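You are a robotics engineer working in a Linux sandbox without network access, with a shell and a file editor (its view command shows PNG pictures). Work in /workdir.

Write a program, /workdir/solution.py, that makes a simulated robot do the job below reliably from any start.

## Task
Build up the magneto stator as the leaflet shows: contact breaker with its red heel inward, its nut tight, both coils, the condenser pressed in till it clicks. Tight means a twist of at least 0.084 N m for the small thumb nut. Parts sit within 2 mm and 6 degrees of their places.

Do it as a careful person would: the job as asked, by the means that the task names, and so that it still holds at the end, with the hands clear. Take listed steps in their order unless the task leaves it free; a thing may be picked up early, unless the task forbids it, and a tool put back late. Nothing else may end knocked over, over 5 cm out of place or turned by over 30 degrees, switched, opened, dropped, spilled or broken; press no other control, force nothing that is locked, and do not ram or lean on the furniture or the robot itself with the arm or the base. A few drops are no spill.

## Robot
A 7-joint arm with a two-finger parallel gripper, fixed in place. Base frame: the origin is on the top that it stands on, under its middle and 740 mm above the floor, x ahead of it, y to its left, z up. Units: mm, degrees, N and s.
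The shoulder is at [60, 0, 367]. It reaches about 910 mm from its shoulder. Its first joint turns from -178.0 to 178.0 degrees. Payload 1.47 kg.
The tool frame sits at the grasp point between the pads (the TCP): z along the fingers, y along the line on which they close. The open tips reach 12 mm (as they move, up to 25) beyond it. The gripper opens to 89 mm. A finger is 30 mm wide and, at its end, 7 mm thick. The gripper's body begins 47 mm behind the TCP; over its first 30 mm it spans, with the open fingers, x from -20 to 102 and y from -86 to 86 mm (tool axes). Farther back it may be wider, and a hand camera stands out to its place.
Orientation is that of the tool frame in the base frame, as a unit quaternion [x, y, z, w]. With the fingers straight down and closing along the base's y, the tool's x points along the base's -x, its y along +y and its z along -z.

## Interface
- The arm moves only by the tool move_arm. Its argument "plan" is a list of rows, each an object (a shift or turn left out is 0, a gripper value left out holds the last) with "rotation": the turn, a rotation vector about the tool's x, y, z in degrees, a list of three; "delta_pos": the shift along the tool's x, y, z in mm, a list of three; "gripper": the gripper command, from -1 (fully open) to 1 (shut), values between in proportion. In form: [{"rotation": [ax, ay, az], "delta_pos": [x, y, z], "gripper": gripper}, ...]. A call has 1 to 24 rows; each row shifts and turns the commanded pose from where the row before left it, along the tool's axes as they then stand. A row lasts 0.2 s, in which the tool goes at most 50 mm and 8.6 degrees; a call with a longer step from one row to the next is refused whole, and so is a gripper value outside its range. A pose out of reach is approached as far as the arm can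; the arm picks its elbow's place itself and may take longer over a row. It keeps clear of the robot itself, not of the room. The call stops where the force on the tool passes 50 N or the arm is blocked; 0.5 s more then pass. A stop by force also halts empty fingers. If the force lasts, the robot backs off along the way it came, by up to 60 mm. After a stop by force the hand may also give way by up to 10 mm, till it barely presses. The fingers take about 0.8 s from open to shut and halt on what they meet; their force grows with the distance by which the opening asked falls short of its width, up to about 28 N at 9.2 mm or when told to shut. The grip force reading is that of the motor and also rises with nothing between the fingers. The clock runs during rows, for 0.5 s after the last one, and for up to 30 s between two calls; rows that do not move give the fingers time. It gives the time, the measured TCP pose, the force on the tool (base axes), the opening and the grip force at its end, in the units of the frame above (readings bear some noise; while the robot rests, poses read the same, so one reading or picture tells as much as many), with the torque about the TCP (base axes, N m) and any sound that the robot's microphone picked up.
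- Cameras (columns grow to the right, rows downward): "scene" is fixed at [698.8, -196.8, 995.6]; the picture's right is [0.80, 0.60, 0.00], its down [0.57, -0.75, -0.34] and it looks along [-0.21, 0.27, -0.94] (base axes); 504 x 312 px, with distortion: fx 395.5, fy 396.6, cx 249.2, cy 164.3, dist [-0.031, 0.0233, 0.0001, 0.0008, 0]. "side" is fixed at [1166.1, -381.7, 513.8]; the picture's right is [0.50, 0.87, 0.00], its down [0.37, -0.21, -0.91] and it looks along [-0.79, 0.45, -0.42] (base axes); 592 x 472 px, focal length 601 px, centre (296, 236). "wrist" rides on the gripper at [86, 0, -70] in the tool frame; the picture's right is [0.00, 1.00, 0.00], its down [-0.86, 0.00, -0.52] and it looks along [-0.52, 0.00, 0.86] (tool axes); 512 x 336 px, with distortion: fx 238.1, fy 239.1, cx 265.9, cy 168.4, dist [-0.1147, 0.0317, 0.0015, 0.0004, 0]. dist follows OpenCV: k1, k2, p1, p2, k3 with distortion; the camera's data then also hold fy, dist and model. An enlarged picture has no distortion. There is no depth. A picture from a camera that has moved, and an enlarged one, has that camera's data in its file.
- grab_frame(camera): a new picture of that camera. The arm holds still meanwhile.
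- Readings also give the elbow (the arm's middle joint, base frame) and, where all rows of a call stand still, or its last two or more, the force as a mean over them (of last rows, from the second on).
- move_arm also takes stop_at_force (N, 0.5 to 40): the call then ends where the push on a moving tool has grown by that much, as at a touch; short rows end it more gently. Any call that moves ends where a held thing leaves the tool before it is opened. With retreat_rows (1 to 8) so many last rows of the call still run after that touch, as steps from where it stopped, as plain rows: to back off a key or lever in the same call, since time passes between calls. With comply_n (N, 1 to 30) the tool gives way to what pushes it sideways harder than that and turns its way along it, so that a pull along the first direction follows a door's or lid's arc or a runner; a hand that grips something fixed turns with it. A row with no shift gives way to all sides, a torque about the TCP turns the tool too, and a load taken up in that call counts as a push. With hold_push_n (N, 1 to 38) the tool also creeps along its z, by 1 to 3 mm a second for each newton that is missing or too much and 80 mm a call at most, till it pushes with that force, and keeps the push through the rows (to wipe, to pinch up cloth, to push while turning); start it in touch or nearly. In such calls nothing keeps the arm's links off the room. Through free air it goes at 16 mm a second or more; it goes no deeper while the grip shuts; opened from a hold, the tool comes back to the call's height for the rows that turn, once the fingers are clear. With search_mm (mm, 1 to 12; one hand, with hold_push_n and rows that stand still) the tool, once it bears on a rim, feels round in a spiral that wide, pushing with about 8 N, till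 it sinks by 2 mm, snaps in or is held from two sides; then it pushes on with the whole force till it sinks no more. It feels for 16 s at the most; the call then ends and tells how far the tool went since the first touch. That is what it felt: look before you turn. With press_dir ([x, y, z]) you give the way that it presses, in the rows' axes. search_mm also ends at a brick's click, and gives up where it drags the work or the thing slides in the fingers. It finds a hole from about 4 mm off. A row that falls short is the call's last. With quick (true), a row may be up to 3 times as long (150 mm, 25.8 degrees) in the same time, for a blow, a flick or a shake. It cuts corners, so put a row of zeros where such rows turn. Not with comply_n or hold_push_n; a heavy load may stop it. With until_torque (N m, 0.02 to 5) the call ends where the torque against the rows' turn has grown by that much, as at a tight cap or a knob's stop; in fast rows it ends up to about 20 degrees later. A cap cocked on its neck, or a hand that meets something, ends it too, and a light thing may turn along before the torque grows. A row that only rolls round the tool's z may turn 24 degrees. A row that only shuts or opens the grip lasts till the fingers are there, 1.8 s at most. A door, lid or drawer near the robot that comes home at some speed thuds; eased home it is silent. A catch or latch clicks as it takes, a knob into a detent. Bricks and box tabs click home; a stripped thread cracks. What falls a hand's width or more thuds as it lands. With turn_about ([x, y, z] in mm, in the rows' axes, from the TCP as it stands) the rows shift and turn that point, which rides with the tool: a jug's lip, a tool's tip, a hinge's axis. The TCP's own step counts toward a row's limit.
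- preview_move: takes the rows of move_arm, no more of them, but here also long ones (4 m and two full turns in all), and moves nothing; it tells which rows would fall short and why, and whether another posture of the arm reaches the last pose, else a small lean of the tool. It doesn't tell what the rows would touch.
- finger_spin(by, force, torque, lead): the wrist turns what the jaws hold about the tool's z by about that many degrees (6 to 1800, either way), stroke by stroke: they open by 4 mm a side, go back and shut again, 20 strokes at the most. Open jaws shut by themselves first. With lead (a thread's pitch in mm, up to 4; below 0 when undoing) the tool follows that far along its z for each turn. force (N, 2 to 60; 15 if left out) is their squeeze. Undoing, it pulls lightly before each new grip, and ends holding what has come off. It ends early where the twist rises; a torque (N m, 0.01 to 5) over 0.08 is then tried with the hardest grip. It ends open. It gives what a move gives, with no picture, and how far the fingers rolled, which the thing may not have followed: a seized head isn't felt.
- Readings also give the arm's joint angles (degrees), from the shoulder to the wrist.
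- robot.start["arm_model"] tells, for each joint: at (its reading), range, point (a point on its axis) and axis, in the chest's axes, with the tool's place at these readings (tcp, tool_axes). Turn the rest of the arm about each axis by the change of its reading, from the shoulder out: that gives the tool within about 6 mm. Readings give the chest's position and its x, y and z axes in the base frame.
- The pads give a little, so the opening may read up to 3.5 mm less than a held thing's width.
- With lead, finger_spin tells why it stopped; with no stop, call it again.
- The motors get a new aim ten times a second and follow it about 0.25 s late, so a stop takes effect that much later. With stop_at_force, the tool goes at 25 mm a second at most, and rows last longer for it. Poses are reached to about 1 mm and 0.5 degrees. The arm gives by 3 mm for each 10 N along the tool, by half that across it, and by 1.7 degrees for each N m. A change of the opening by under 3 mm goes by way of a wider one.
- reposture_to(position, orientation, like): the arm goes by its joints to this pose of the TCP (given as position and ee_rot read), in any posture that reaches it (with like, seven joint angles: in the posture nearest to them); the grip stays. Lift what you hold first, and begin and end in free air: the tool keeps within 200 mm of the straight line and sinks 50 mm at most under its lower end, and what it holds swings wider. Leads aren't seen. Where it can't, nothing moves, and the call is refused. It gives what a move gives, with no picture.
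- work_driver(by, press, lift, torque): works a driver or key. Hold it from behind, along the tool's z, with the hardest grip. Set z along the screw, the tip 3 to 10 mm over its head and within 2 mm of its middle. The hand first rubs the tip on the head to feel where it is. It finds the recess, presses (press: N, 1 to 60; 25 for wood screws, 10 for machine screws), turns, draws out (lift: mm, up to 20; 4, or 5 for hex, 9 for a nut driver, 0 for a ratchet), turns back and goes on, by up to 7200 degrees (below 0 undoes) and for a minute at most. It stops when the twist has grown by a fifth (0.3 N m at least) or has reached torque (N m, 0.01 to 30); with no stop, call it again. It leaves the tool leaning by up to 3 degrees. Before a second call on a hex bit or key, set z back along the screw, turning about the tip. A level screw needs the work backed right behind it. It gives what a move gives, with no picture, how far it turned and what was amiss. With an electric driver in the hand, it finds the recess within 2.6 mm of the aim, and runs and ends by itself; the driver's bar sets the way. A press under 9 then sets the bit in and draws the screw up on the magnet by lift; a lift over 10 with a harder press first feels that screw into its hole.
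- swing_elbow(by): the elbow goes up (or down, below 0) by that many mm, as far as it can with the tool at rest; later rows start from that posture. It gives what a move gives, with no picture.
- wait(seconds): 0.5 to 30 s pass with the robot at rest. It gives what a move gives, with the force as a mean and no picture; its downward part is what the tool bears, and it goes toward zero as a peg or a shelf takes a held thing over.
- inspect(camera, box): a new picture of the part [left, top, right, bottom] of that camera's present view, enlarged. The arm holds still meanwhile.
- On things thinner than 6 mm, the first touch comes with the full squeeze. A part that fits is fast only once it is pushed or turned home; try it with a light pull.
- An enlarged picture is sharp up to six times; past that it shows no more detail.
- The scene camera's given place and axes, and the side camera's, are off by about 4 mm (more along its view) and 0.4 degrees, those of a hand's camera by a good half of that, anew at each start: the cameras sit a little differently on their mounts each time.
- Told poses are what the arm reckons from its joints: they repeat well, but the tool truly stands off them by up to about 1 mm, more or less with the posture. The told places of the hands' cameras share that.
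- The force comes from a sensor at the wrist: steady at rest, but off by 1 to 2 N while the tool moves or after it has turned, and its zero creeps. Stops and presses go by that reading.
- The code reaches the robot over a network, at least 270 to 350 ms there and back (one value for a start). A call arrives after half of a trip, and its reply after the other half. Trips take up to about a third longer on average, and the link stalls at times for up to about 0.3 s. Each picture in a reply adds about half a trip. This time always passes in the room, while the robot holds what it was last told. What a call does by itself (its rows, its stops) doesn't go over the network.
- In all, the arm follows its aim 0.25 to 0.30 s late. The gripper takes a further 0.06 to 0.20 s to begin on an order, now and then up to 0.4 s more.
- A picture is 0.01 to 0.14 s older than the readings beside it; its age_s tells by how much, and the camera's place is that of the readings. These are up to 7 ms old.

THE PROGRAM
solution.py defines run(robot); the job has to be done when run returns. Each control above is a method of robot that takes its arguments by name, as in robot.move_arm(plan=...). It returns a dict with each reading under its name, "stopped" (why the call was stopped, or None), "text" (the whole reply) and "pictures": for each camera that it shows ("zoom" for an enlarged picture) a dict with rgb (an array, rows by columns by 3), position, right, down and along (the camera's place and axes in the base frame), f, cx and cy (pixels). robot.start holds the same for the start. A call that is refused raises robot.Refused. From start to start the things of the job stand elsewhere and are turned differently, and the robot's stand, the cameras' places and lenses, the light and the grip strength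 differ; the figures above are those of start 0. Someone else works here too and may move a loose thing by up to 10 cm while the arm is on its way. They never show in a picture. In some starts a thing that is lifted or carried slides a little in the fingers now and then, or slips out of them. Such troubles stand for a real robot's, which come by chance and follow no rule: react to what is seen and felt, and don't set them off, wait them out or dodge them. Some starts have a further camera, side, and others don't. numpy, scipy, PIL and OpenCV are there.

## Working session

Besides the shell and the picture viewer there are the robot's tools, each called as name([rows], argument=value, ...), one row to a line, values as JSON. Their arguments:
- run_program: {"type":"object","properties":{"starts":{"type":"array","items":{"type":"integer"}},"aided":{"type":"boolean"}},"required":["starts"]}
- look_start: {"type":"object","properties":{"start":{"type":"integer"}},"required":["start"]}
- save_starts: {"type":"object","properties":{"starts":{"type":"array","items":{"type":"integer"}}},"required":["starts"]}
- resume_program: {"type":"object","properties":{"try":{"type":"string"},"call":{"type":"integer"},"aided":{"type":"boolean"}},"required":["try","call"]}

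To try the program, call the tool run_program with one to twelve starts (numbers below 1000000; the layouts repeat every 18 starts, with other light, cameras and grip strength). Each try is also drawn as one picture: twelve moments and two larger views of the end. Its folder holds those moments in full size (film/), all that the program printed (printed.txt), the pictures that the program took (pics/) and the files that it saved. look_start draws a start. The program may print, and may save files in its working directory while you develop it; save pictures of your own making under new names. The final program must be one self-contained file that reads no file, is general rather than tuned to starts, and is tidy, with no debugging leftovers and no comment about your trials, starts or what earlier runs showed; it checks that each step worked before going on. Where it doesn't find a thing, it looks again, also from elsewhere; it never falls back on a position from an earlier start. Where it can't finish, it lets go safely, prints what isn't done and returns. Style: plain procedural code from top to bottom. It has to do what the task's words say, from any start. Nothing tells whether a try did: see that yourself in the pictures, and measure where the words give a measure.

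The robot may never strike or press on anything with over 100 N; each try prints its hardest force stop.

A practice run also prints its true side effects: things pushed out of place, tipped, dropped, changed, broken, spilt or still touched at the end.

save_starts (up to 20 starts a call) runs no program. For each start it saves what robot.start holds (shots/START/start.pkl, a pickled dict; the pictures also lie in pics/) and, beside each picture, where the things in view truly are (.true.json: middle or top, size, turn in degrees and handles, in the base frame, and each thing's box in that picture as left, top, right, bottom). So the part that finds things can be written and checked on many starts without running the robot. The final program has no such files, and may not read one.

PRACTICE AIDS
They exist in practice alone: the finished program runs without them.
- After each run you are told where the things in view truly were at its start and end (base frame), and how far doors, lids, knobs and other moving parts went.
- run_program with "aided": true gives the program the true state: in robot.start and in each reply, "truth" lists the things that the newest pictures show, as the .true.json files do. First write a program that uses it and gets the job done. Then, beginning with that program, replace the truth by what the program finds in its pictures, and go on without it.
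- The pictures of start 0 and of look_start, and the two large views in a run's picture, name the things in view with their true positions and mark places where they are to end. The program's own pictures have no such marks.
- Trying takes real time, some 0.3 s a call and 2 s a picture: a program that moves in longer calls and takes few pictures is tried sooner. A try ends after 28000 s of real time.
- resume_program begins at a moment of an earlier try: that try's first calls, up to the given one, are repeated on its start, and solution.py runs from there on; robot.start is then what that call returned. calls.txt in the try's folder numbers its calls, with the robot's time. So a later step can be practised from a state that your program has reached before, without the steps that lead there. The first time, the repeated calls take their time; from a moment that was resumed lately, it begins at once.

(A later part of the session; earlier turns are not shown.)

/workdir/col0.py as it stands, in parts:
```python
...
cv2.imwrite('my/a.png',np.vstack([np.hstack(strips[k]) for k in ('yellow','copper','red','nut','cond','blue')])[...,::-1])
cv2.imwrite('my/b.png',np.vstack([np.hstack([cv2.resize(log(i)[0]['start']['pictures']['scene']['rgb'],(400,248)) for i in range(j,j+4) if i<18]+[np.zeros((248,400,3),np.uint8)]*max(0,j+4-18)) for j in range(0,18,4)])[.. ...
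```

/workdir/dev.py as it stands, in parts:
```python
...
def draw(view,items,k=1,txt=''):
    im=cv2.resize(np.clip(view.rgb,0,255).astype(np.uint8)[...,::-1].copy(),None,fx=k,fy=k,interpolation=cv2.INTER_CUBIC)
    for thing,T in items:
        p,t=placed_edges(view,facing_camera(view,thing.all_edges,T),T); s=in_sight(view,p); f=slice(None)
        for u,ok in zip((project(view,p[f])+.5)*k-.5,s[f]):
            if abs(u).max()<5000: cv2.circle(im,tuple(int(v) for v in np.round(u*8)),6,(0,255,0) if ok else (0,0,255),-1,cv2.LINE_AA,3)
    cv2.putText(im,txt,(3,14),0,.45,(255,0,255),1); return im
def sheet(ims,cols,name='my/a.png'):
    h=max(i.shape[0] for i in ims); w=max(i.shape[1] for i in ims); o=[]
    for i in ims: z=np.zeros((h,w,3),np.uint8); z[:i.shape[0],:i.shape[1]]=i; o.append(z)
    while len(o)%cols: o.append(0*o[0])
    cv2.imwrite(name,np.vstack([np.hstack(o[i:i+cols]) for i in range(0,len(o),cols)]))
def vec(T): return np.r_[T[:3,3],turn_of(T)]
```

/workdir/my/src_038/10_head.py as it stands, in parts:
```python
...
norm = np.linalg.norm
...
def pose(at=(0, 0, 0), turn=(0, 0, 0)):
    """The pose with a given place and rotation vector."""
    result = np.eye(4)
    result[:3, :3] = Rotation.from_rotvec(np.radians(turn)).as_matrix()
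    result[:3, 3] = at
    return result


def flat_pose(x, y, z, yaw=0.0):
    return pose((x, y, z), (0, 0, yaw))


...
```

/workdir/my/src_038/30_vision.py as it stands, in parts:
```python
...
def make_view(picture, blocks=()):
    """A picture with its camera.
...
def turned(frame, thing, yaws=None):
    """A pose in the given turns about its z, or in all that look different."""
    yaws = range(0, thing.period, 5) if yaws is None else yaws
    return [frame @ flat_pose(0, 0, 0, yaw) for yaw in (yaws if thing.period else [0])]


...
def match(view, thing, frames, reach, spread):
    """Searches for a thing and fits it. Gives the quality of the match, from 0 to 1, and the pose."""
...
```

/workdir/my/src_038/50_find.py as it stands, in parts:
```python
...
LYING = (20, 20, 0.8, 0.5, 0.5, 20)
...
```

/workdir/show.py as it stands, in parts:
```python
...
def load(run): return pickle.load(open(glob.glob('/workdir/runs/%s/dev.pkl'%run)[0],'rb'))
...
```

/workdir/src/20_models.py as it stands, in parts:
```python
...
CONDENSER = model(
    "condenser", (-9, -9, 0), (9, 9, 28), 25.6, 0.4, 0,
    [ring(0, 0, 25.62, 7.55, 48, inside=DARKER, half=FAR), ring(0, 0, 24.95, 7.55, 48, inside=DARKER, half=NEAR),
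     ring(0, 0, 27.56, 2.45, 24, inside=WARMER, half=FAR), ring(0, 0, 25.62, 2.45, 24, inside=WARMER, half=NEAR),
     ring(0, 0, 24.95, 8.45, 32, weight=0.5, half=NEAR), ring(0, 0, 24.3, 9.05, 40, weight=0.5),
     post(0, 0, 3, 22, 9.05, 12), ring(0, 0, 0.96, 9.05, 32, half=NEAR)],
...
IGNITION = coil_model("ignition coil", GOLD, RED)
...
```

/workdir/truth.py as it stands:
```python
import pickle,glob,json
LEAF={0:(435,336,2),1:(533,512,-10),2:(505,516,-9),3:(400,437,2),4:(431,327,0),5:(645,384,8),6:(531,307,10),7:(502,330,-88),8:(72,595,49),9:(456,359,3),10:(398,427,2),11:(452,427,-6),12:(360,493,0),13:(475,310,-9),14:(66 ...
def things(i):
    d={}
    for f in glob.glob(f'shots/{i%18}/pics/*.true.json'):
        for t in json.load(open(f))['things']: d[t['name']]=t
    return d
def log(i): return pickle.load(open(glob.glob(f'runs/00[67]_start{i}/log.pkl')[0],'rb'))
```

```bash
cd /workdir && awk '$2>620 && $2<740 {printf "%s%s ", $1, substr($4,1,1)}' runs/038_start2047/calls.txt; echo; python3 - <<'E'
import cv2,numpy as np,json,glob
from dev import *
rows=[]
for s,ids,part in ((2044,(201,202,220),CONDENSER),(2050,(252,253,267),IGNITION)):
    for i in ids:
        f=glob.glob(f'runs/038_start{s}/pics/{i:03d}_*.png')[0]; j=json.load(open(f[:-3]+'json')); j['rgb']=cv2.imread(f)[...,::-1]
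        v=make_view(j); e,a=v.pose[:3,3],v.pose[:3,2]; m=e-a*(e[2]-30)/a[2]
        q,T=match(v,part,turned(flat_pose(*m[:2],20),part),60,LYING); print(s,i,round(q,2),vec(T),'eye',e)
        rows.append(draw(v,[(part,T)],1,f'{s} call {i}'))
sheet(rows,3)
E
```

```text
221r 222w 223i 224i 225m 226m 227m 228m 229m 230m 231m 232r 233w 234i 235i 236i 237i 238r 239w 240i 241i 242r 243w 244i 245r 246w 247i 248i 249r 250w 251m 252m 253m 254m 255i 256m 257i 258r 259w 260i 261i 262m 263m 264i 265i 266m 267m 268m 269m 270m 271m 272m 273m 274m 275m 276m 277m 278m 279m 280m 281m 282m 283m 284m 285i 286i 287m 288r 289w 290i 291i 292m 293m 294m 295m 296i 297m 298i 299r Traceback (most recent call last):
  File "<stdin>", line 6, in <module>
IndexError: list index out of range
```

View /workdir/my/a.png

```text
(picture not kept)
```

```bash
cd /workdir && for s in 2044 2047 2050; do ls runs/038_start$s/pics | grep png | cut -c1-5 | tr '\n' ' '; echo; done; echo; for r in runs/03[1-7]_*; do grep -h -B6 "TROUBLE the fingers have not closed" $r/dev.txt | grep -E "^  > move_a3" | tail -2 | head -1 | cut -c1-200 | sed "s|^|${r:5} |"; done; echo; cat runs/03[01]_*/dev.txt | grep -B1 -E "\] held" | grep -E "move_a3" | grep -oE "op[0-9.]+/[0-9]+" | sort | uniq -c | sort -k2 | awk '{printf "%s×%s ", $2,$1}'
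```

```text
000_s 000_s 000_w 002_z 003_z 004_z 005_z 011_z 015_z 019_z 024_z 025_z 031_z 034_z 038_z 039_z 042_z 043_z 066_z 069_z 070_z 075_z 076_z 083_z 085_z 089_z 090_z 094_z 095_z 109_z 113_z 114_z 124_z 130_z 136_z 231_z 232_z 235_z 236_z 246_z 247_z 248_z 249_z 250_z 252_z 255_z 256_z 259_z 262_z 263_z 271_z 273_z 276_z 277_z 280_z 281_z 302_z 303_z 307_z 308_z 313_z 315_z 318_z 319_z 323_z 324_z 340_z 343_z 344_z 356_z 357_z 362_z 364_z 367_z 368_z 371_z 372_z 389_z 392_z 393_z 
000_s 000_s 000_w 002_z 003_z 004_z 005_z 009_z 010_z 011_z 015_z 016_z 017_z 018_z 019_z 023_z 024_z 026_z 027_z 033_z 037_z 041_z 046_z 047_z 051_z 052_z 059_z 061_z 065_z 066_z 070_z 071_z 092_z 096_z 097_z 102_z 103_z 109_z 111_z 115_z 116_z 119_z 120_z 137_z 141_z 142_z 152_z 158_z 164_z 258_z 259_z 270_z 271_z 272_z 273_z 276_z 277_z 280_z 283_z 284_z 292_z 294_z 297_z 298_z 301_z 302_z 323_z 324_z 328_z 329_z 334_z 336_z 340_z 341_z 344_z 345_z 361_z 364_z 365_z 377_z 378_z 383_z 385_z 392_z 393_z 396_z 397_z 401_z 404_z 405_z 412_z 414_z 417_z 418_z 421_z 422_z 440_z 443_z 444_z 
000_s 000_s 000_w 002_z 003_z 004_z 005_z 011_z 015_z 019_z 024_z 025_z 031_z 034_z 038_z 039_z 043_z 044_z 066_z 069_z 071_z 076_z 077_z 080_z 081_z 085_z 086_z 090_z 091_z 097_z 099_z 103_z 104_z 107_z 108_z 125_z 128_z 129_z 139_z 145_z 151_z 246_z 247_z 252_z 254_z 257_z 258_z 262_z 263_z 283_z 284_z 289_z 290_z 300_z 301_z 304_z 305_z 309_z 312_z 313_z 320_z 322_z 325_z 326_z 329_z 330_z 346_z 349_z 350_z 362_z 363_z 368_z 370_z 373_z 374_z 377_z 378_z 393_z 396_z 397_z 

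037_start5   > move_a3 t1769 p[513.3, 79.7, 62.2] F[1.8, -2.1, -0.5] Tz0.02 op27.3/28  
037_start9   > move_a3 t570 p[600.9, 150.7, 29.7] F[0.2, 0.3, -0.1] Tz-0.01 op0.0/22  

op12.7/25×2 op12.7/26×1 op12.7/27×1 op12.7/28×6 op12.8/21×1 op12.8/22×1 op12.8/28×7 op12.9/23×1 op12.9/25×1 op12.9/28×4 op17.5/28×1 op17.6/28×3 op17.7/28×3 op17.8/25×1 op17.8/28×1 op17.9/21×1 op17.9/27×1 op17.9/28×3 op18.0/23×1 op18.0/27×1 op18.0/28×5 op18.1/22×1 op18.1/24×1 op18.1/26×1 op18.1/27×2 op18.1/28×1 op19.8/21×2 op19.9/22×1 op19.9/25×2 op19.9/28×8 op20.0/25×2 op20.0/26×2 op20.0/27×3 op20.0/28×18 op20.1/22×1 op20.1/23×1 op20.1/27×1 op20.1/28×1 op20.5/28×1 op21.2/22×1 op21.6/27×1 op22.0/28×1 op23.4/24×1 op23.5/22×1 op23.5/23×1 op23.5/25×1 op23.5/28×4 op23.5/29×1 op23.6/28×2 op23.7/21×1 op23.7/26×1 op23.7/27×1 op23.7/28×7 op23.8/28×2 
```

```bash
cd /workdir && python3 - <<'E'
import cv2,numpy as np,json,glob
from dev import *
rows=[]
for s,ids,part in ((2044,(201,202,220),CONDENSER),(2047,(223,224,240),CONDENSER),(2050,(252,253,267),IGNITION)):
    calls=[int(l.split()[0]) for l in open(f'runs/038_start{s}/calls.txt') if 'inspect' in l]; F=sorted(glob.glob(f'runs/038_start{s}/pics/*zoom.png')); assert len(F)==len(calls)
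    for i in ids:
        f=F[calls.index(i)]; j=json.load(open(f[:-3]+'json')); j['rgb']=cv2.imread(f)[...,::-1]
        v=make_view(j); e,a=v.pose[:3,3],v.pose[:3,2]; r=v.pose[:3,:3]@np.r_[(np.array([256,168])-v.centre)/v.focal,1]; m=e-r*(e[2]-35)/r[2]
        q,T=match(v,part,turned(flat_pose(*m[:2],20),part),70,LYING); print(s,i,round(q,2),vec(T),'eye',e)
        rows.append(draw(v,[(part,T)],1,f'{s} call {i}'))
sheet(rows,3,'my/b.png')
E
```

```text
2044 201 0.73 [762.54 169.51  19.82   0.07  -0.07  -8.63] eye [813.  183.2 200.8]
2044 202 0.84 [762.39 169.09  18.46   0.07  -0.14  -2.37] eye [813.  183.2 200.8]
2044 220 0.74 [698.33 228.91  19.73  -0.06   0.08   4.91] eye [656.2 139.9 189.1]
2047 223 0.79 [585.66 107.33  19.47   0.13   0.08  -0.94] eye [630.   35.2 184.8]
2047 224 0.83 [584.62 108.47  17.5    0.01  -0.11   8.23] eye [630.   35.2 184.8]
2047 240 0.81 [682.34  83.91  19.66   0.05   0.08   4.13] eye [648.6   3.7 194.7]
2050 252 0.73 [270.14 -53.25  19.89   0.07  -0.02 142.49] eye [219.3 -20.8 190. ]
2050 253 0.73 [270.44 -53.34  19.98   0.08  -0.11 142.52] eye [219.3 -20.8 190. ]
2050 267 0.71 [ 239.61 -135.88   19.82   -0.11    0.04  143.23] eye [ 276.9 -248.   195.4]
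```

View /workdir/my/b.png

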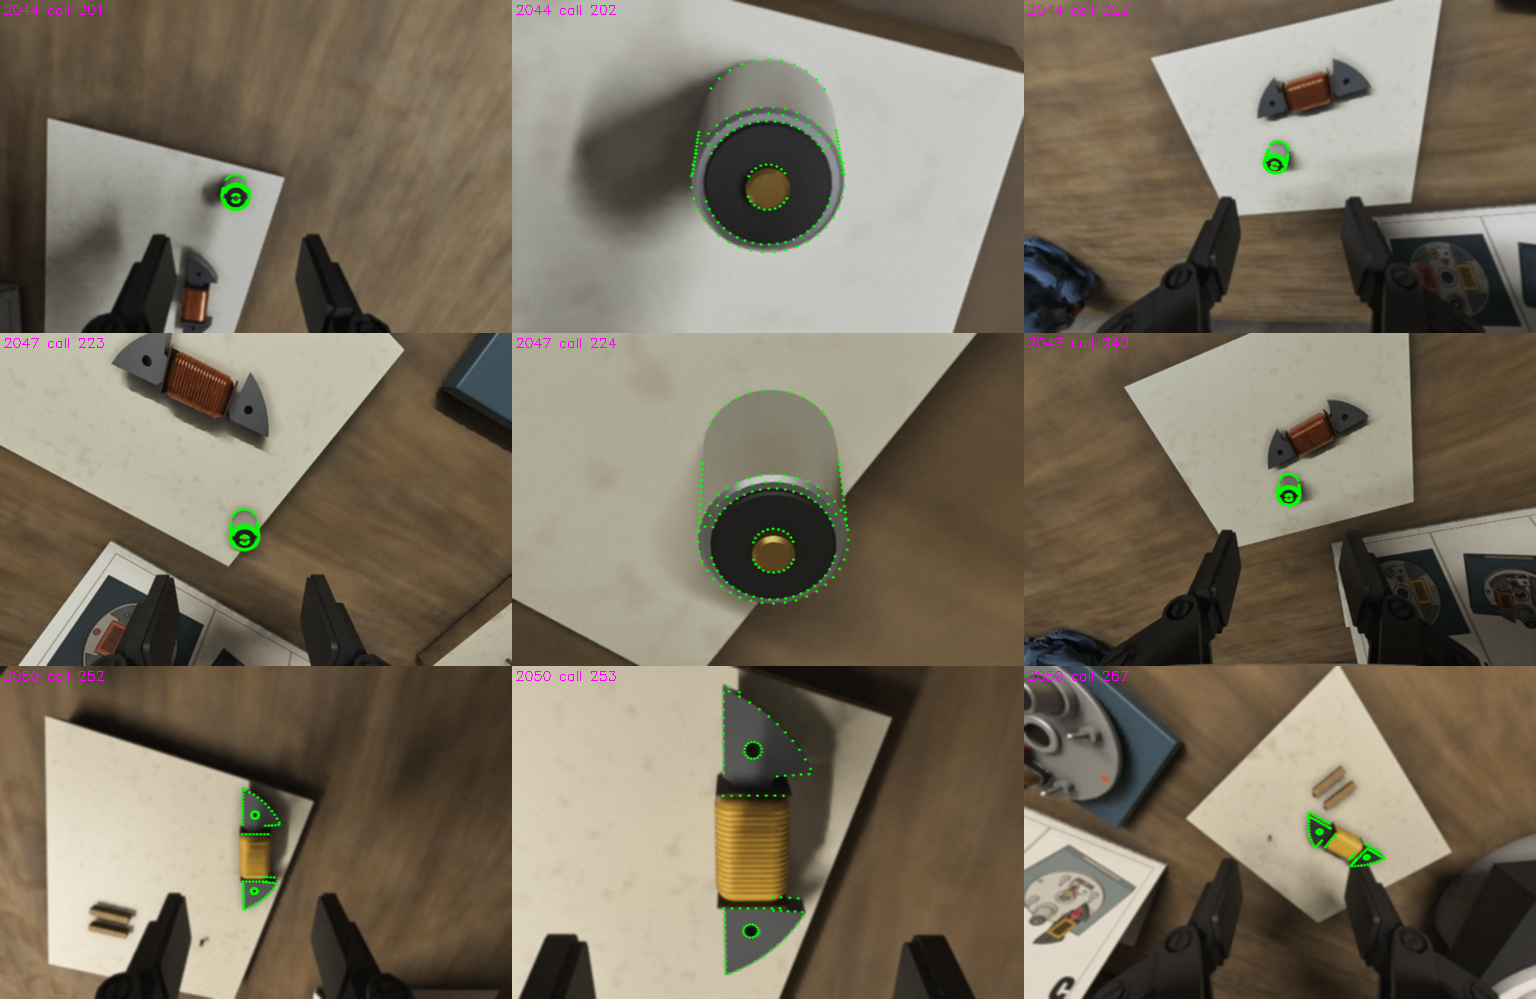

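```bash
cd /workdir && cat > ends.py <<'E'
import sys,glob,cv2
from dev import sheet
ims=[]
for r in sorted(glob.glob('runs/%s_*'%sys.argv[1])):
    im=cv2.imread(sorted(glob.glob(r+'/pics/*zoom.png'))[-2]); im=cv2.resize(im[:,56:-56],None,fx=.95,fy=.95,interpolation=cv2.INTER_AREA)
    cv2.putText(im,r[-4:],(4,18),0,.6,(255,0,255),2); ims.append(im)
sheet(ims,4,'my/ends_%s.png'%sys.argv[1])
E
python3 ends.py 038; cmp solution.py runs/038_start2040/solution.py && echo same
```

```text
same
```

View /workdir/my/ends_038.png

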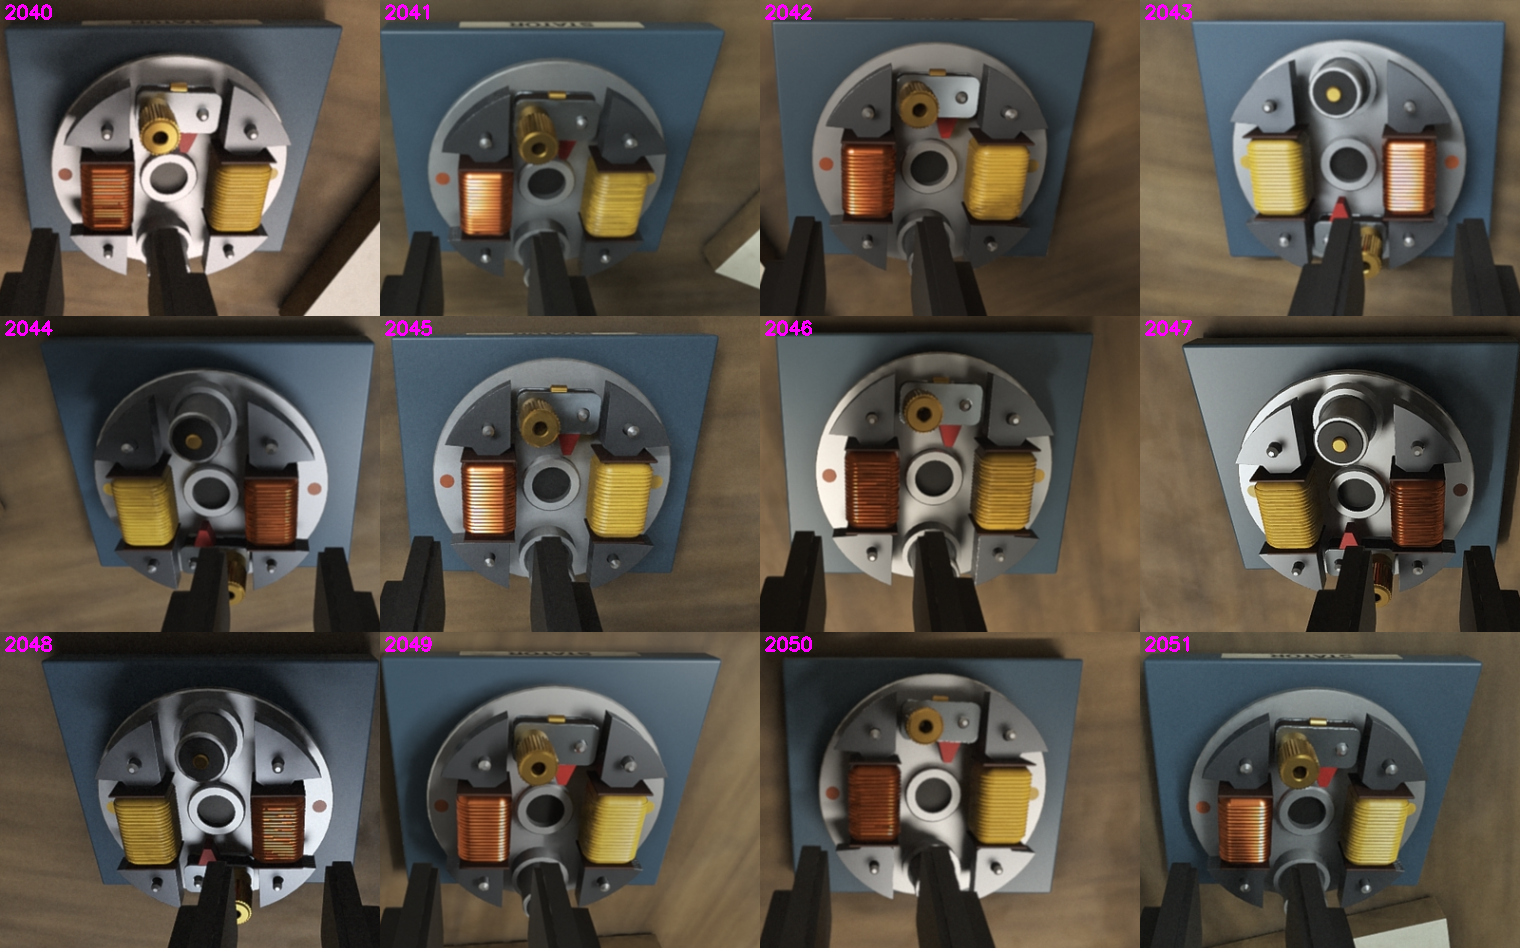

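run_program(starts=[2052,2053,2054,2055,2056,2057,2058,2059,2060,2061,2062,2063])

```text
start 2052: the program ran to its end; ended at 579 s after 284 calls; force stops 0; side effects: none; picture: runs/039_start2052/film.png
truly, at the start (base frame, mm): stator plate middle [507.0, -23.0, 26.0], turned 74.0 degrees; ignition coil middle [183.0, 130.0, 30.0], turned 158.0 degrees; lighting coil middle [748.0, 148.0, 30.0], turned 160.0 degrees; contact breaker middle [296.0, 50.0, 32.0], turned 9.0 degrees; small thumb nut middle [295.0, 123.0, 31.0], turned 1.0 degrees; condenser middle [646.0, 71.0, 34.0], turned 173.0 degrees; stator parts board middle [261.0, 82.0, 14.0], turned 2.0 degrees
truly, at the end (base frame, mm): stator plate middle [508.0, -23.0, 26.0], turned 73.0 degrees; ignition coil middle [500.0, -50.0, 42.0], turned -107.0 degrees; lighting coil middle [516.0, 4.0, 42.0], turned 73.0 degrees; contact breaker middle [533.0, -31.0, 36.0], turned 73.0 degrees; small thumb nut middle [540.0, -25.0, 51.0], turned -73.0 degrees; condenser middle [476.0, -14.0, 45.0], turned -70.0 degrees; stator fittings board middle [719.0, 107.0, 10.0], turned -13.0 degrees; stator parts board middle [261.0, 82.0, 14.0], turned 2.0 degrees; stator leaflet middle [435.0, 336.0, 133.0], turned 2.0 degrees
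Done. The nut bore a twist of 0.15 N m, and the condenser clicked.

start 2053: the program ran to its end; ended at 751 s after 333 calls; force stops 0; side effects: none; picture: runs/039_start2053/film.png
truly, at the start (base frame, mm): stator plate middle [453.0, 218.0, 26.0], turned 8.0 degrees; ignition coil middle [193.0, 194.0, 30.0], turned 67.0 degrees; lighting coil middle [709.0, 238.0, 30.0], turned 12.0 degrees; contact breaker middle [287.0, 218.0, 32.0], turned 25.0 degrees; small thumb nut middle [267.0, 287.0, 31.0], turned 17.0 degrees; condenser middle [692.0, 321.0, 34.0], turned -23.0 degrees; stator parts board middle [245.0, 239.0, 14.0], turned 17.0 degrees; stator leaflet middle [533.0, 512.0, 133.0], turned -10.0 degrees
truly, at the end (base frame, mm): stator plate middle [453.0, 217.0, 26.0], turned 8.0 degrees; ignition coil middle [426.0, 214.0, 42.0], turned -172.0 degrees; lighting coil middle [481.0, 221.0, 42.0], turned 8.0 degrees; contact breaker middle [457.0, 191.0, 36.0], turned 6.0 degrees; small thumb nut middle [465.0, 187.0, 51.0], turned 151.0 degrees; condenser middle [449.0, 250.0, 45.0], turned -30.0 degrees; stator fittings board middle [690.0, 257.0, 10.0], turned 5.0 degrees; stator parts board middle [245.0, 239.0, 14.0], turned 17.0 degrees; stator leaflet middle [533.0, 512.0, 133.0], turned -10.0 degrees
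Done. The nut bore a twist of 0.12 N m, and the condenser clicked.

start 2054: the program ran to its end; ended at 770 s after 336 calls; force stops 0; side effects: none; picture: runs/039_start2054/film.png
truly, at the start (base frame, mm): stator plate middle [452.0, 175.0, 26.0], turned 112.0 degrees; ignition coil middle [153.0, 247.0, 30.0], turned 113.0 degrees; lighting coil middle [711.0, 306.0, 30.0], turned -3.0 degrees; contact breaker middle [242.0, 213.0, 32.0], turned 2.0 degrees; small thumb nut middle [250.0, 285.0, 31.0], turned -6.0 degrees; condenser middle [671.0, 225.0, 34.0], turned 1.0 degrees
truly, at the end (base frame, mm): stator plate middle [452.0, 175.0, 26.0], turned 112.0 degrees; ignition coil middle [463.0, 149.0, 42.0], turned -68.0 degrees; lighting coil middle [442.0, 201.0, 42.0], turned 112.0 degrees; contact breaker middle [477.0, 185.0, 36.0], turned 109.0 degrees; small thumb nut middle [478.0, 194.0, 51.0], turned 120.0 degrees; condenser middle [422.0, 163.0, 45.0], turned 158.0 degrees; stator parts board middle [211.0, 249.0, 14.0], turned -6.0 degrees; stator fittings board middle [676.0, 260.0, 10.0], turned -3.0 degrees; stator leaflet middle [505.0, 516.0, 133.0], turned -9.0 degrees
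Done. The nut bore a twist of 0.13 N m, and the condenser clicked.

start 2055: the program ran to its end; ended at 952 s after 421 calls; force stops 0; side effects: none; picture: runs/039_start2055/film.png
truly, at the start (base frame, mm): stator plate middle [510.0, 131.0, 26.0], turned 58.0 degrees; ignition coil middle [215.0, 234.0, 30.0], turned -36.0 degrees; lighting coil middle [785.0, 259.0, 30.0], turned 80.0 degrees; contact breaker middle [303.0, 150.0, 32.0], turned -6.0 degrees; small thumb nut middle [321.0, 220.0, 31.0], turned -14.0 degrees; condenser middle [732.0, 156.0, 34.0], turned -19.0 degrees; stator parts board middle [277.0, 190.0, 14.0], turned -14.0 degrees
truly, at the end (base frame, mm): stator plate middle [510.0, 131.0, 26.0], turned 58.0 degrees; ignition coil middle [495.0, 107.0, 42.0], turned -123.0 degrees; lighting coil middle [525.0, 154.0, 42.0], turned 58.0 degrees; contact breaker middle [533.0, 116.0, 36.0], turned 56.0 degrees; small thumb nut middle [541.0, 121.0, 51.0], turned 104.0 degrees; condenser middle [482.0, 148.0, 45.0], turned 39.0 degrees; stator fittings board middle [751.0, 198.0, 10.0], turned -10.0 degrees; stator parts board middle [277.0, 190.0, 14.0], turned -14.0 degrees; stator leaflet middle [401.0, 437.0, 133.0], turned 2.0 degrees
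Troubles on the way: the ignition coil is not in the fingers; the ignition coil has slipped out of the fingers.
Done. The nut bore a twist of 0.13 N m, and the condenser clicked.

start 2056: the simulator could not run this start; take another

start 2057: the program ran to its end; ended at 757 s after 331 calls; force stops 0; side effects: none; picture: runs/039_start2057/film.png
truly, at the start (base frame, mm): stator plate middle [510.0, 107.0, 26.0], turned 12.0 degrees; ignition coil middle [250.0, 197.0, 30.0], turned -169.0 degrees; lighting coil middle [772.0, 112.0, 30.0], turned 53.0 degrees; contact breaker middle [320.0, 135.0, 32.0], turned 15.0 degrees; small thumb nut middle [311.0, 207.0, 31.0], turned 7.0 degrees; condenser middle [703.0, 209.0, 34.0], turned -18.0 degrees; stator parts board middle [281.0, 163.0, 14.0], turned 8.0 degrees; stator fittings board middle [710.0, 146.0, 10.0], turned -5.0 degrees
truly, at the end (base frame, mm): stator plate middle [510.0, 106.0, 26.0], turned 12.0 degrees; ignition coil middle [483.0, 100.0, 42.0], turned -168.0 degrees; lighting coil middle [538.0, 112.0, 42.0], turned 12.0 degrees; contact breaker middle [515.0, 80.0, 36.0], turned 10.0 degrees; small thumb nut middle [524.0, 77.0, 51.0], turned -54.0 degrees; condenser middle [503.0, 138.0, 45.0], turned 24.0 degrees; stator fittings board middle [710.0, 146.0, 10.0], turned -5.0 degrees; stator leaflet middle [645.0, 384.0, 133.0], turned 8.0 degrees; stator parts board middle [281.0, 163.0, 14.0], turned 8.0 degrees
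Done. The nut bore a twist of 0.14 N m, and the condenser clicked.

start 2058: the program ran to its end; ended at 736 s after 332 calls; force stops 0; side effects: none; picture: runs/039_start2058/film.png
truly, at the start (base frame, mm): stator plate middle [516.0, 74.0, 26.0], turned -169.0 degrees; ignition coil middle [272.0, 79.0, 30.0], turned 17.0 degrees; lighting coil middle [688.0, 115.0, 30.0], turned -107.0 degrees; contact breaker middle [322.0, 13.0, 32.0], turned -4.0 degrees; small thumb nut middle [338.0, 84.0, 31.0], turned -12.0 degrees; condenser middle [638.0, -20.0, 34.0], turned 80.0 degrees; stator parts board middle [295.0, 52.0, 14.0], turned -12.0 degrees; stator fittings board middle [725.0, 49.0, 10.0], turned -6.0 degrees; stator leaflet middle [531.0, 307.0, 133.0], turned 10.0 degrees
truly, at the end (base frame, mm): stator plate middle [515.0, 74.0, 26.0], turned -169.0 degrees; ignition coil middle [543.0, 79.0, 42.0], turned 11.0 degrees; lighting coil middle [488.0, 68.0, 42.0], turned -169.0 degrees; contact breaker middle [511.0, 100.0, 36.0], turned -170.0 degrees; small thumb nut middle [502.0, 103.0, 51.0], turned -43.0 degrees; condenser middle [522.0, 42.0, 45.0], turned 166.0 degrees; stator leaflet middle [531.0, 307.0, 133.0], turned 10.0 degrees; stator parts board middle [295.0, 52.0, 14.0], turned -12.0 degrees; stator fittings board middle [725.0, 49.0, 10.0], turned -6.0 degrees
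Done. The nut bore a twist of 0.14 N m, and the condenser clicked.

start 2059: the program ran to its end; ended at 595 s after 284 calls; force stops 0; side effects: none; picture: runs/039_start2059/film.png
truly, at the start (base frame, mm): stator plate middle [192.0, 439.0, 26.0], turned -93.0 degrees; ignition coil middle [254.0, 711.0, 30.0], turned -37.0 degrees; lighting coil middle [295.0, 159.0, 30.0], turned 176.0 degrees; contact breaker middle [190.0, 644.0, 32.0], turned -110.0 degrees; small thumb nut middle [254.0, 609.0, 31.0], turned -118.0 degrees; condenser middle [236.0, 136.0, 34.0], turned -78.0 degrees; stator parts board middle [234.0, 659.0, 14.0], turned -118.0 degrees; stator fittings board middle [248.0, 205.0, 10.0], turned -104.0 degrees
truly, at the end (base frame, mm): stator plate middle [193.0, 439.0, 26.0], turned -93.0 degrees; ignition coil middle [195.0, 467.0, 42.0], turned 87.0 degrees; lighting coil middle [191.0, 411.0, 42.0], turned -93.0 degrees; contact breaker middle [166.0, 440.0, 36.0], turned -94.0 degrees; small thumb nut middle [161.0, 433.0, 51.0], turned -132.0 degrees; condenser middle [226.0, 437.0, 45.0], turned -82.0 degrees; stator fittings board middle [248.0, 205.0, 10.0], turned -104.0 degrees; stator parts board middle [234.0, 659.0, 14.0], turned -118.0 degrees; stator leaflet middle [502.0, 330.0, 133.0], turned -88.0 degrees
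Done. The nut bore a twist of 0.15 N m, and the condenser clicked.

start 2060: the program ran to its end; ended at 807 s after 382 calls; force stops 0; side effects: none; picture: runs/039_start2060/film.png
truly, at the start (base frame, mm): stator plate middle [212.0, 444.0, 26.0], turned 30.0 degrees; ignition coil middle [13.0, 267.0, 30.0], turned 8.0 degrees; lighting coil middle [444.0, 590.0, 30.0], turned 171.0 degrees; contact breaker middle [141.0, 280.0, 32.0], turned 49.0 degrees; small thumb nut middle [94.0, 335.0, 31.0], turned 41.0 degrees; condenser middle [423.0, 677.0, 34.0], turned 117.0 degrees; stator leaflet middle [72.0, 595.0, 133.0], turned 49.0 degrees; stator parts board middle [94.0, 282.0, 14.0], turned 41.0 degrees; stator fittings board middle [380.0, 599.0, 10.0], turned 46.0 degrees
truly, at the end (base frame, mm): stator plate middle [212.0, 444.0, 26.0], turned 31.0 degrees; ignition coil middle [188.0, 430.0, 42.0], turned -149.0 degrees; lighting coil middle [237.0, 458.0, 42.0], turned 30.0 degrees; contact breaker middle [226.0, 421.0, 36.0], turned 28.0 degrees; small thumb nut middle [235.0, 421.0, 51.0], turned -162.0 degrees; condenser middle [196.0, 472.0, 45.0], turned 87.0 degrees; stator leaflet middle [72.0, 595.0, 133.0], turned 49.0 degrees; stator fittings board middle [380.0, 599.0, 10.0], turned 46.0 degrees; stator parts board middle [94.0, 282.0, 14.0], turned 41.0 degrees
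Troubles on the way: the thumb nut has slipped out of the fingers.
Done. The nut bore a twist of 0.14 N m, and the condenser clicked.

start 2061: the program ran to its end; ended at 743 s after 344 calls; force stops 0; side effects: none; picture: runs/039_start2061/film.png
truly, at the start (base frame, mm): stator plate middle [508.0, 132.0, 26.0], turned -170.0 degrees; ignition coil middle [235.0, 140.0, 30.0], turned -55.0 degrees; lighting coil middle [786.0, 61.0, 30.0], turned -86.0 degrees; contact breaker middle [312.0, 86.0, 32.0], turned 4.0 degrees; small thumb nut middle [317.0, 158.0, 31.0], turned -4.0 degrees; condenser middle [669.0, 164.0, 34.0], turned 10.0 degrees; stator leaflet middle [456.0, 359.0, 133.0], turned 3.0 degrees; stator parts board middle [280.0, 120.0, 14.0], turned -4.0 degrees
truly, at the end (base frame, mm): stator plate middle [508.0, 132.0, 26.0], turned -170.0 degrees; ignition coil middle [536.0, 137.0, 42.0], turned 10.0 degrees; lighting coil middle [481.0, 127.0, 42.0], turned -170.0 degrees; contact breaker middle [504.0, 158.0, 36.0], turned -171.0 degrees; small thumb nut middle [495.0, 161.0, 51.0], turned -39.0 degrees; condenser middle [514.0, 100.0, 45.0], turned 79.0 degrees; stator leaflet middle [456.0, 359.0, 133.0], turned 3.0 degrees; stator parts board middle [280.0, 120.0, 14.0], turned -4.0 degrees; stator fittings board middle [736.0, 102.0, 10.0], turned -8.0 degrees
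Done. The nut bore a twist of 0.14 N m, and the condenser clicked.

start 2062: the program ran to its end; ended at 766 s after 351 calls; force stops 0; side effects: none; picture: runs/039_start2062/film.png
truly, at the start (base frame, mm): stator plate middle [463.0, 107.0, 26.0], turned -16.0 degrees; ignition coil middle [211.0, 280.0, 30.0], turned 80.0 degrees; lighting coil middle [666.0, 173.0, 30.0], turned -83.0 degrees; contact breaker middle [288.0, 170.0, 32.0], turned 0.0 degrees; small thumb nut middle [299.0, 242.0, 31.0], turned -8.0 degrees; condenser middle [765.0, 169.0, 34.0], turned 37.0 degrees; stator leaflet middle [398.0, 427.0, 133.0], turned 2.0 degrees; stator parts board middle [259.0, 207.0, 14.0], turned -8.0 degrees; stator fittings board middle [679.0, 219.0, 10.0], turned 1.0 degrees
truly, at the end (base frame, mm): stator plate middle [463.0, 106.0, 26.0], turned -16.0 degrees; ignition coil middle [436.0, 114.0, 42.0], turned 164.0 degrees; lighting coil middle [490.0, 99.0, 42.0], turned -16.0 degrees; contact breaker middle [456.0, 81.0, 36.0], turned -18.0 degrees; small thumb nut middle [462.0, 74.0, 51.0], turned 115.0 degrees; condenser middle [472.0, 138.0, 45.0], turned 6.0 degrees; stator fittings board middle [679.0, 219.0, 10.0], turned 1.0 degrees; stator parts board middle [259.0, 207.0, 14.0], turned -8.0 degrees; stator leaflet middle [398.0, 427.0, 133.0], turned 2.0 degrees
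Done. The nut bore a twist of 0.13 N m, and the condenser clicked.

start 2063: the program ran to its end; ended at 753 s after 347 calls; force stops 0; side effects: none; picture: runs/039_start2063/film.png
truly, at the start (base frame, mm): stator plate middle [517.0, 153.0, 26.0], turned -6.0 degrees; ignition coil middle [217.0, 240.0, 30.0], turned -177.0 degrees; lighting coil middle [724.0, 247.0, 30.0], turned 97.0 degrees; contact breaker middle [289.0, 147.0, 32.0], turned -1.0 degrees; small thumb nut middle [301.0, 218.0, 31.0], turned -9.0 degrees; condenser middle [683.0, 156.0, 34.0], turned -116.0 degrees; stator parts board middle [260.0, 184.0, 14.0], turned -9.0 degrees; stator fittings board middle [745.0, 198.0, 10.0], turned 6.0 degrees
truly, at the end (base frame, mm): stator plate middle [548.0, 205.0, 26.0], turned -7.0 degrees; ignition coil middle [520.0, 209.0, 42.0], turned 173.0 degrees; lighting coil middle [576.0, 202.0, 42.0], turned -7.0 degrees; contact breaker middle [544.0, 179.0, 36.0], turned -9.0 degrees; small thumb nut middle [552.0, 174.0, 51.0], turned 122.0 degrees; condenser middle [552.0, 238.0, 45.0], turned -63.0 degrees; stator fittings board middle [745.0, 198.0, 10.0], turned 6.0 degrees; stator leaflet middle [452.0, 427.0, 133.0], turned -6.0 degrees; stator parts board middle [260.0, 184.0, 14.0], turned -9.0 degrees
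Troubles on the way: the plate has moved.
Done. The nut bore a twist of 0.14 N m, and the condenser clicked.
```

```bash
cd /workdir && python3 - <<'E'
import numpy as np,json,glob
R={2052:((508,-23,73),(500,-50,-107),(516,4,73),(533,-31,73),(540,-25),(476,-14)),
2053:((453,217,8),(426,214,-172),(481,221,8),(457,191,6),(465,187),(449,250)),
2054:((452,175,112),(463,149,-68),(442,201,112),(477,185,109),(478,194),(422,163)),
2055:((510,131,58),(495,107,-123),(525,154,58),(533,116,56),(541,121),(482,148)),
2057:((510,106,12),(483,100,-168),(538,112,12),(515,80,10),(524,77),(503,138)),
2058:((515,74,-169),(543,79,11),(488,68,-169),(511,100,-170),(502,103),(522,42)),
2059:((193,439,-93),(195,467,87),(191,411,-93),(166,440,-94),(161,433),(226,437)),
2060:((212,444,31),(188,430,-149),(237,458,30),(226,421,28),(235,421),(196,472)),
2061:((508,132,-170),(536,137,10),(481,127,-170),(504,158,-171),(495,161),(514,100)),
2062:((463,106,-16),(436,114,164),(490,99,-16),(456,81,-18),(462,74),(472,138)),
2063:((548,205,-7),(520,209,173),(576,202,-7),(544,179,-9),(552,174),(552,238))}
want=[(-28,0,180),(28,0,0),(0,-27,0),(8,-31),(0,33)]
for s,(p,*q) in R.items():
    a=np.radians(p[2]); M=np.array([[np.cos(a),np.sin(a)],[-np.sin(a),np.cos(a)]])
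    print(s,'mm',[round(float(np.linalg.norm(M@(np.array(x[:2])-p[:2])-w[:2])),1) for x,w in zip(q,want)],'deg',[(x[2]-p[2]-w[2]+180)%360-180 for x,w in zip(q[:3],want)])
import pickle
for r in ('036_start5','037_start5'):
    D=pickle.load(open(f'runs/{r}/dev.pkl','rb')); last=None
    for i,v in enumerate(D['views']):
        for t in v['truth'] or []:
            if 'leaflet' in t['name'] and (t['centre'],t['yaw'])!=last: last=(t['centre'],t['yaw']); print(r,'view',i,last,v['tool'][:3,3].round())
    del D
E
python3 ends.py 039
```

```text
2052 mm [0.3, 0.3, 0.8, 0.6, 0.8] deg [0, 0, 0]
2053 mm [1.2, 0.3, 0.8, 0.5, 0.7] deg [0, 0, -2]
2054 mm [0.5, 0.5, 0.1, 0.3, 0.7] deg [0, 0, -3]
2055 mm [0.3, 0.8, 0.7, 0.6, 0.5] deg [-1, 0, -2]
2057 mm [0.4, 0.6, 0.7, 0.4, 0.3] deg [0, 0, -2]
2058 mm [0.6, 0.8, 1.3, 0.8, 0.8] deg [0, 0, -1]
2059 mm [0.5, 0.5, 0.4, 0.7, 0.3] deg [0, 0, -1]
2060 mm [0.4, 1.1, 0.2, 0.6, 1.0] deg [0, -1, -3]
2061 mm [0.4, 0.6, 0.9, 0.3, 0.6] deg [0, 0, -1]
2062 mm [0.3, 0.7, 1.1, 0.1, 0.3] deg [0, 0, -2]
2063 mm [0.6, 0.5, 1.1, 0.8, 0.2] deg [0, 0, -2]
036_start5 view 7 ([645.0, 384.0, 133.0], 8.0) [650. 160. 340.]
037_start5 view 7 ([645.0, 384.0, 133.0], 8.0) [649. 160. 340.]
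037_start5 view 325 ([645.0, 386.0, 133.0], 8.0) [437. 258. 115.]
037_start5 view 346 ([646.0, 391.0, 133.0], 7.0) [647. 100. 220.]
```

View /workdir/my/ends_039.png

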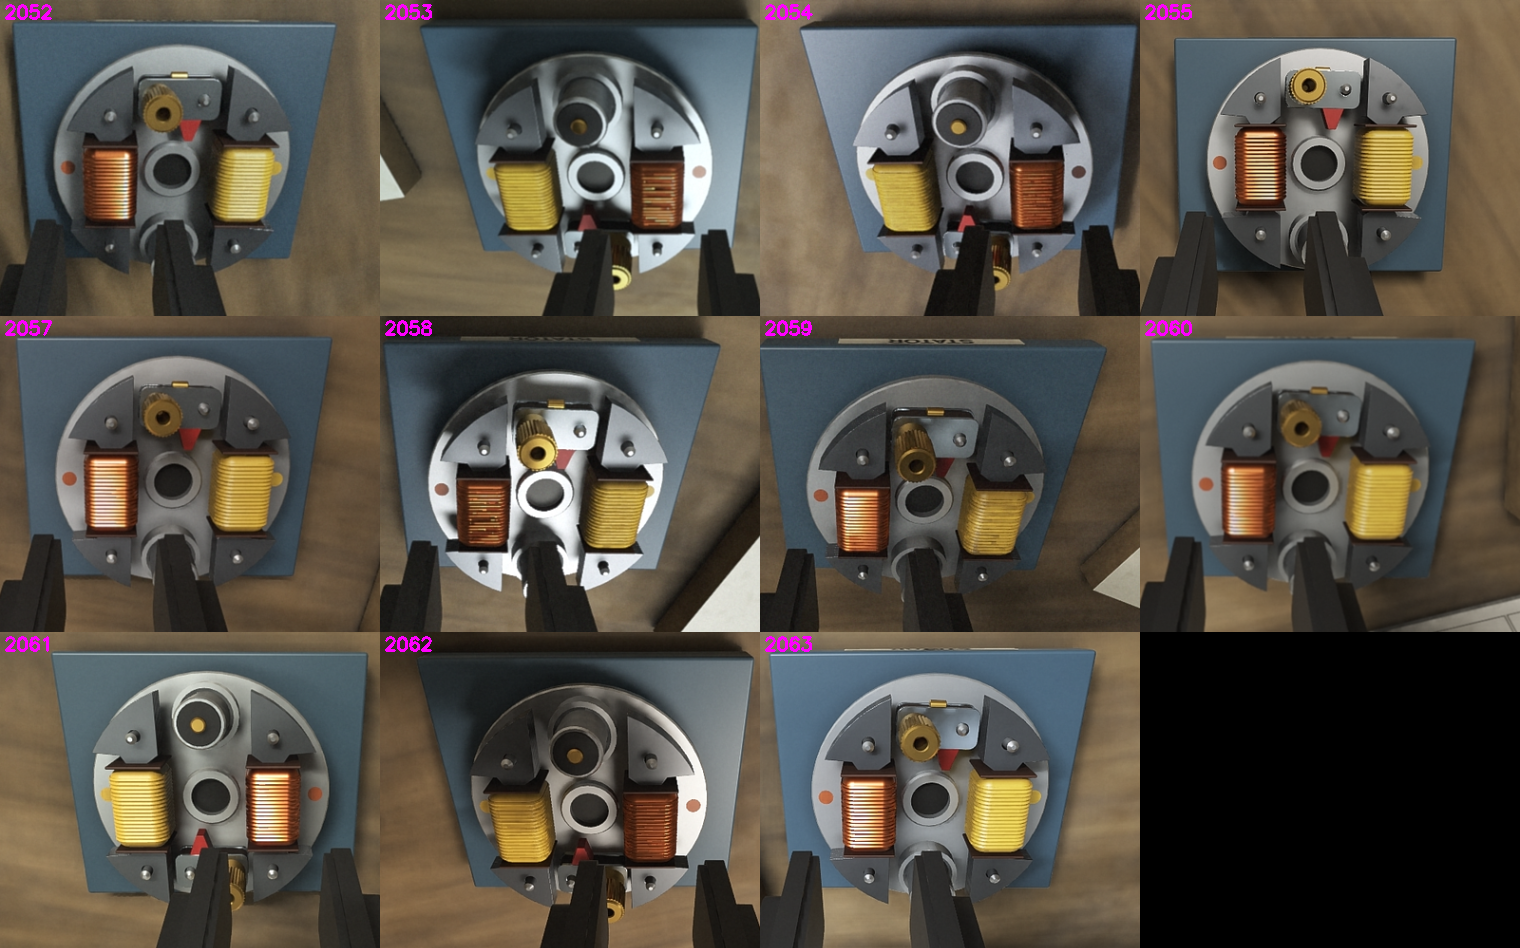

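run_program(starts=[2074])

```text
start 2074: the program ran to its end; ended at 732 s after 335 calls; force stops 0; side effects: none; picture: runs/040_start2074/film.png
truly, at the start (base frame, mm): stator plate middle [517.0, 103.0, 26.0], turned -76.0 degrees; ignition coil middle [269.0, 116.0, 30.0], turned 148.0 degrees; lighting coil middle [722.0, 91.0, 30.0], turned -5.0 degrees; contact breaker middle [297.0, 44.0, 32.0], turned -13.0 degrees; small thumb nut middle [323.0, 112.0, 31.0], turned -21.0 degrees; condenser middle [628.0, 17.0, 34.0], turned 131.0 degrees; stator leaflet middle [431.0, 327.0, 133.0], turned 0.0 degrees; stator parts board middle [276.0, 86.0, 14.0], turned -20.0 degrees
truly, at the end (base frame, mm): stator plate middle [517.0, 102.0, 26.0], turned -75.0 degrees; ignition coil middle [509.0, 129.0, 42.0], turned 105.0 degrees; lighting coil middle [524.0, 75.0, 42.0], turned -75.0 degrees; contact breaker middle [491.0, 95.0, 36.0], turned -76.0 degrees; small thumb nut middle [489.0, 86.0, 51.0], turned -46.0 degrees; condenser middle [548.0, 110.0, 45.0], turned 131.0 degrees; stator fittings board middle [708.0, 89.0, 10.0], turned 3.0 degrees; stator leaflet middle [431.0, 327.0, 133.0], turned 0.0 degrees; stator parts board middle [276.0, 86.0, 14.0], turned -20.0 degrees
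Done. The nut bore a twist of 0.13 N m, and the condenser clicked.
```

```bash
cd /workdir && for r in runs/038_start2040 runs/039_start2063 runs/040_start2074; do cmp solution.py $r/solution.py && echo "same as $r"; done; python3 /tmp/lint.py; grep -l slipped runs/03[89]_*/printed.txt runs/040_*/printed.txt | wc -l; grep -ho "twist of [0-9.]*" runs/03[89]_*/printed.txt runs/040_*/printed.txt | sort | uniq -c; python3 ends.py 040
```

```text
same as runs/038_start2040
same as runs/039_start2063
same as runs/040_start2074
long []
words []
undefined []
unused ['DISC', 'run']
6
      1 twist of 0.10
      1 twist of 0.11
      4 twist of 0.12
      6 twist of 0.13
      8 twist of 0.14
      4 twist of 0.15
```

View /workdir/my/ends_040.png

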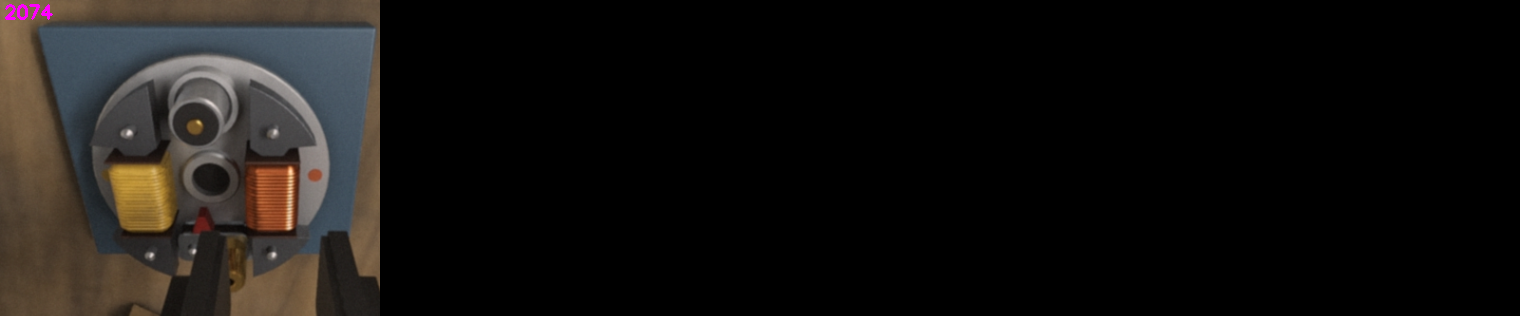

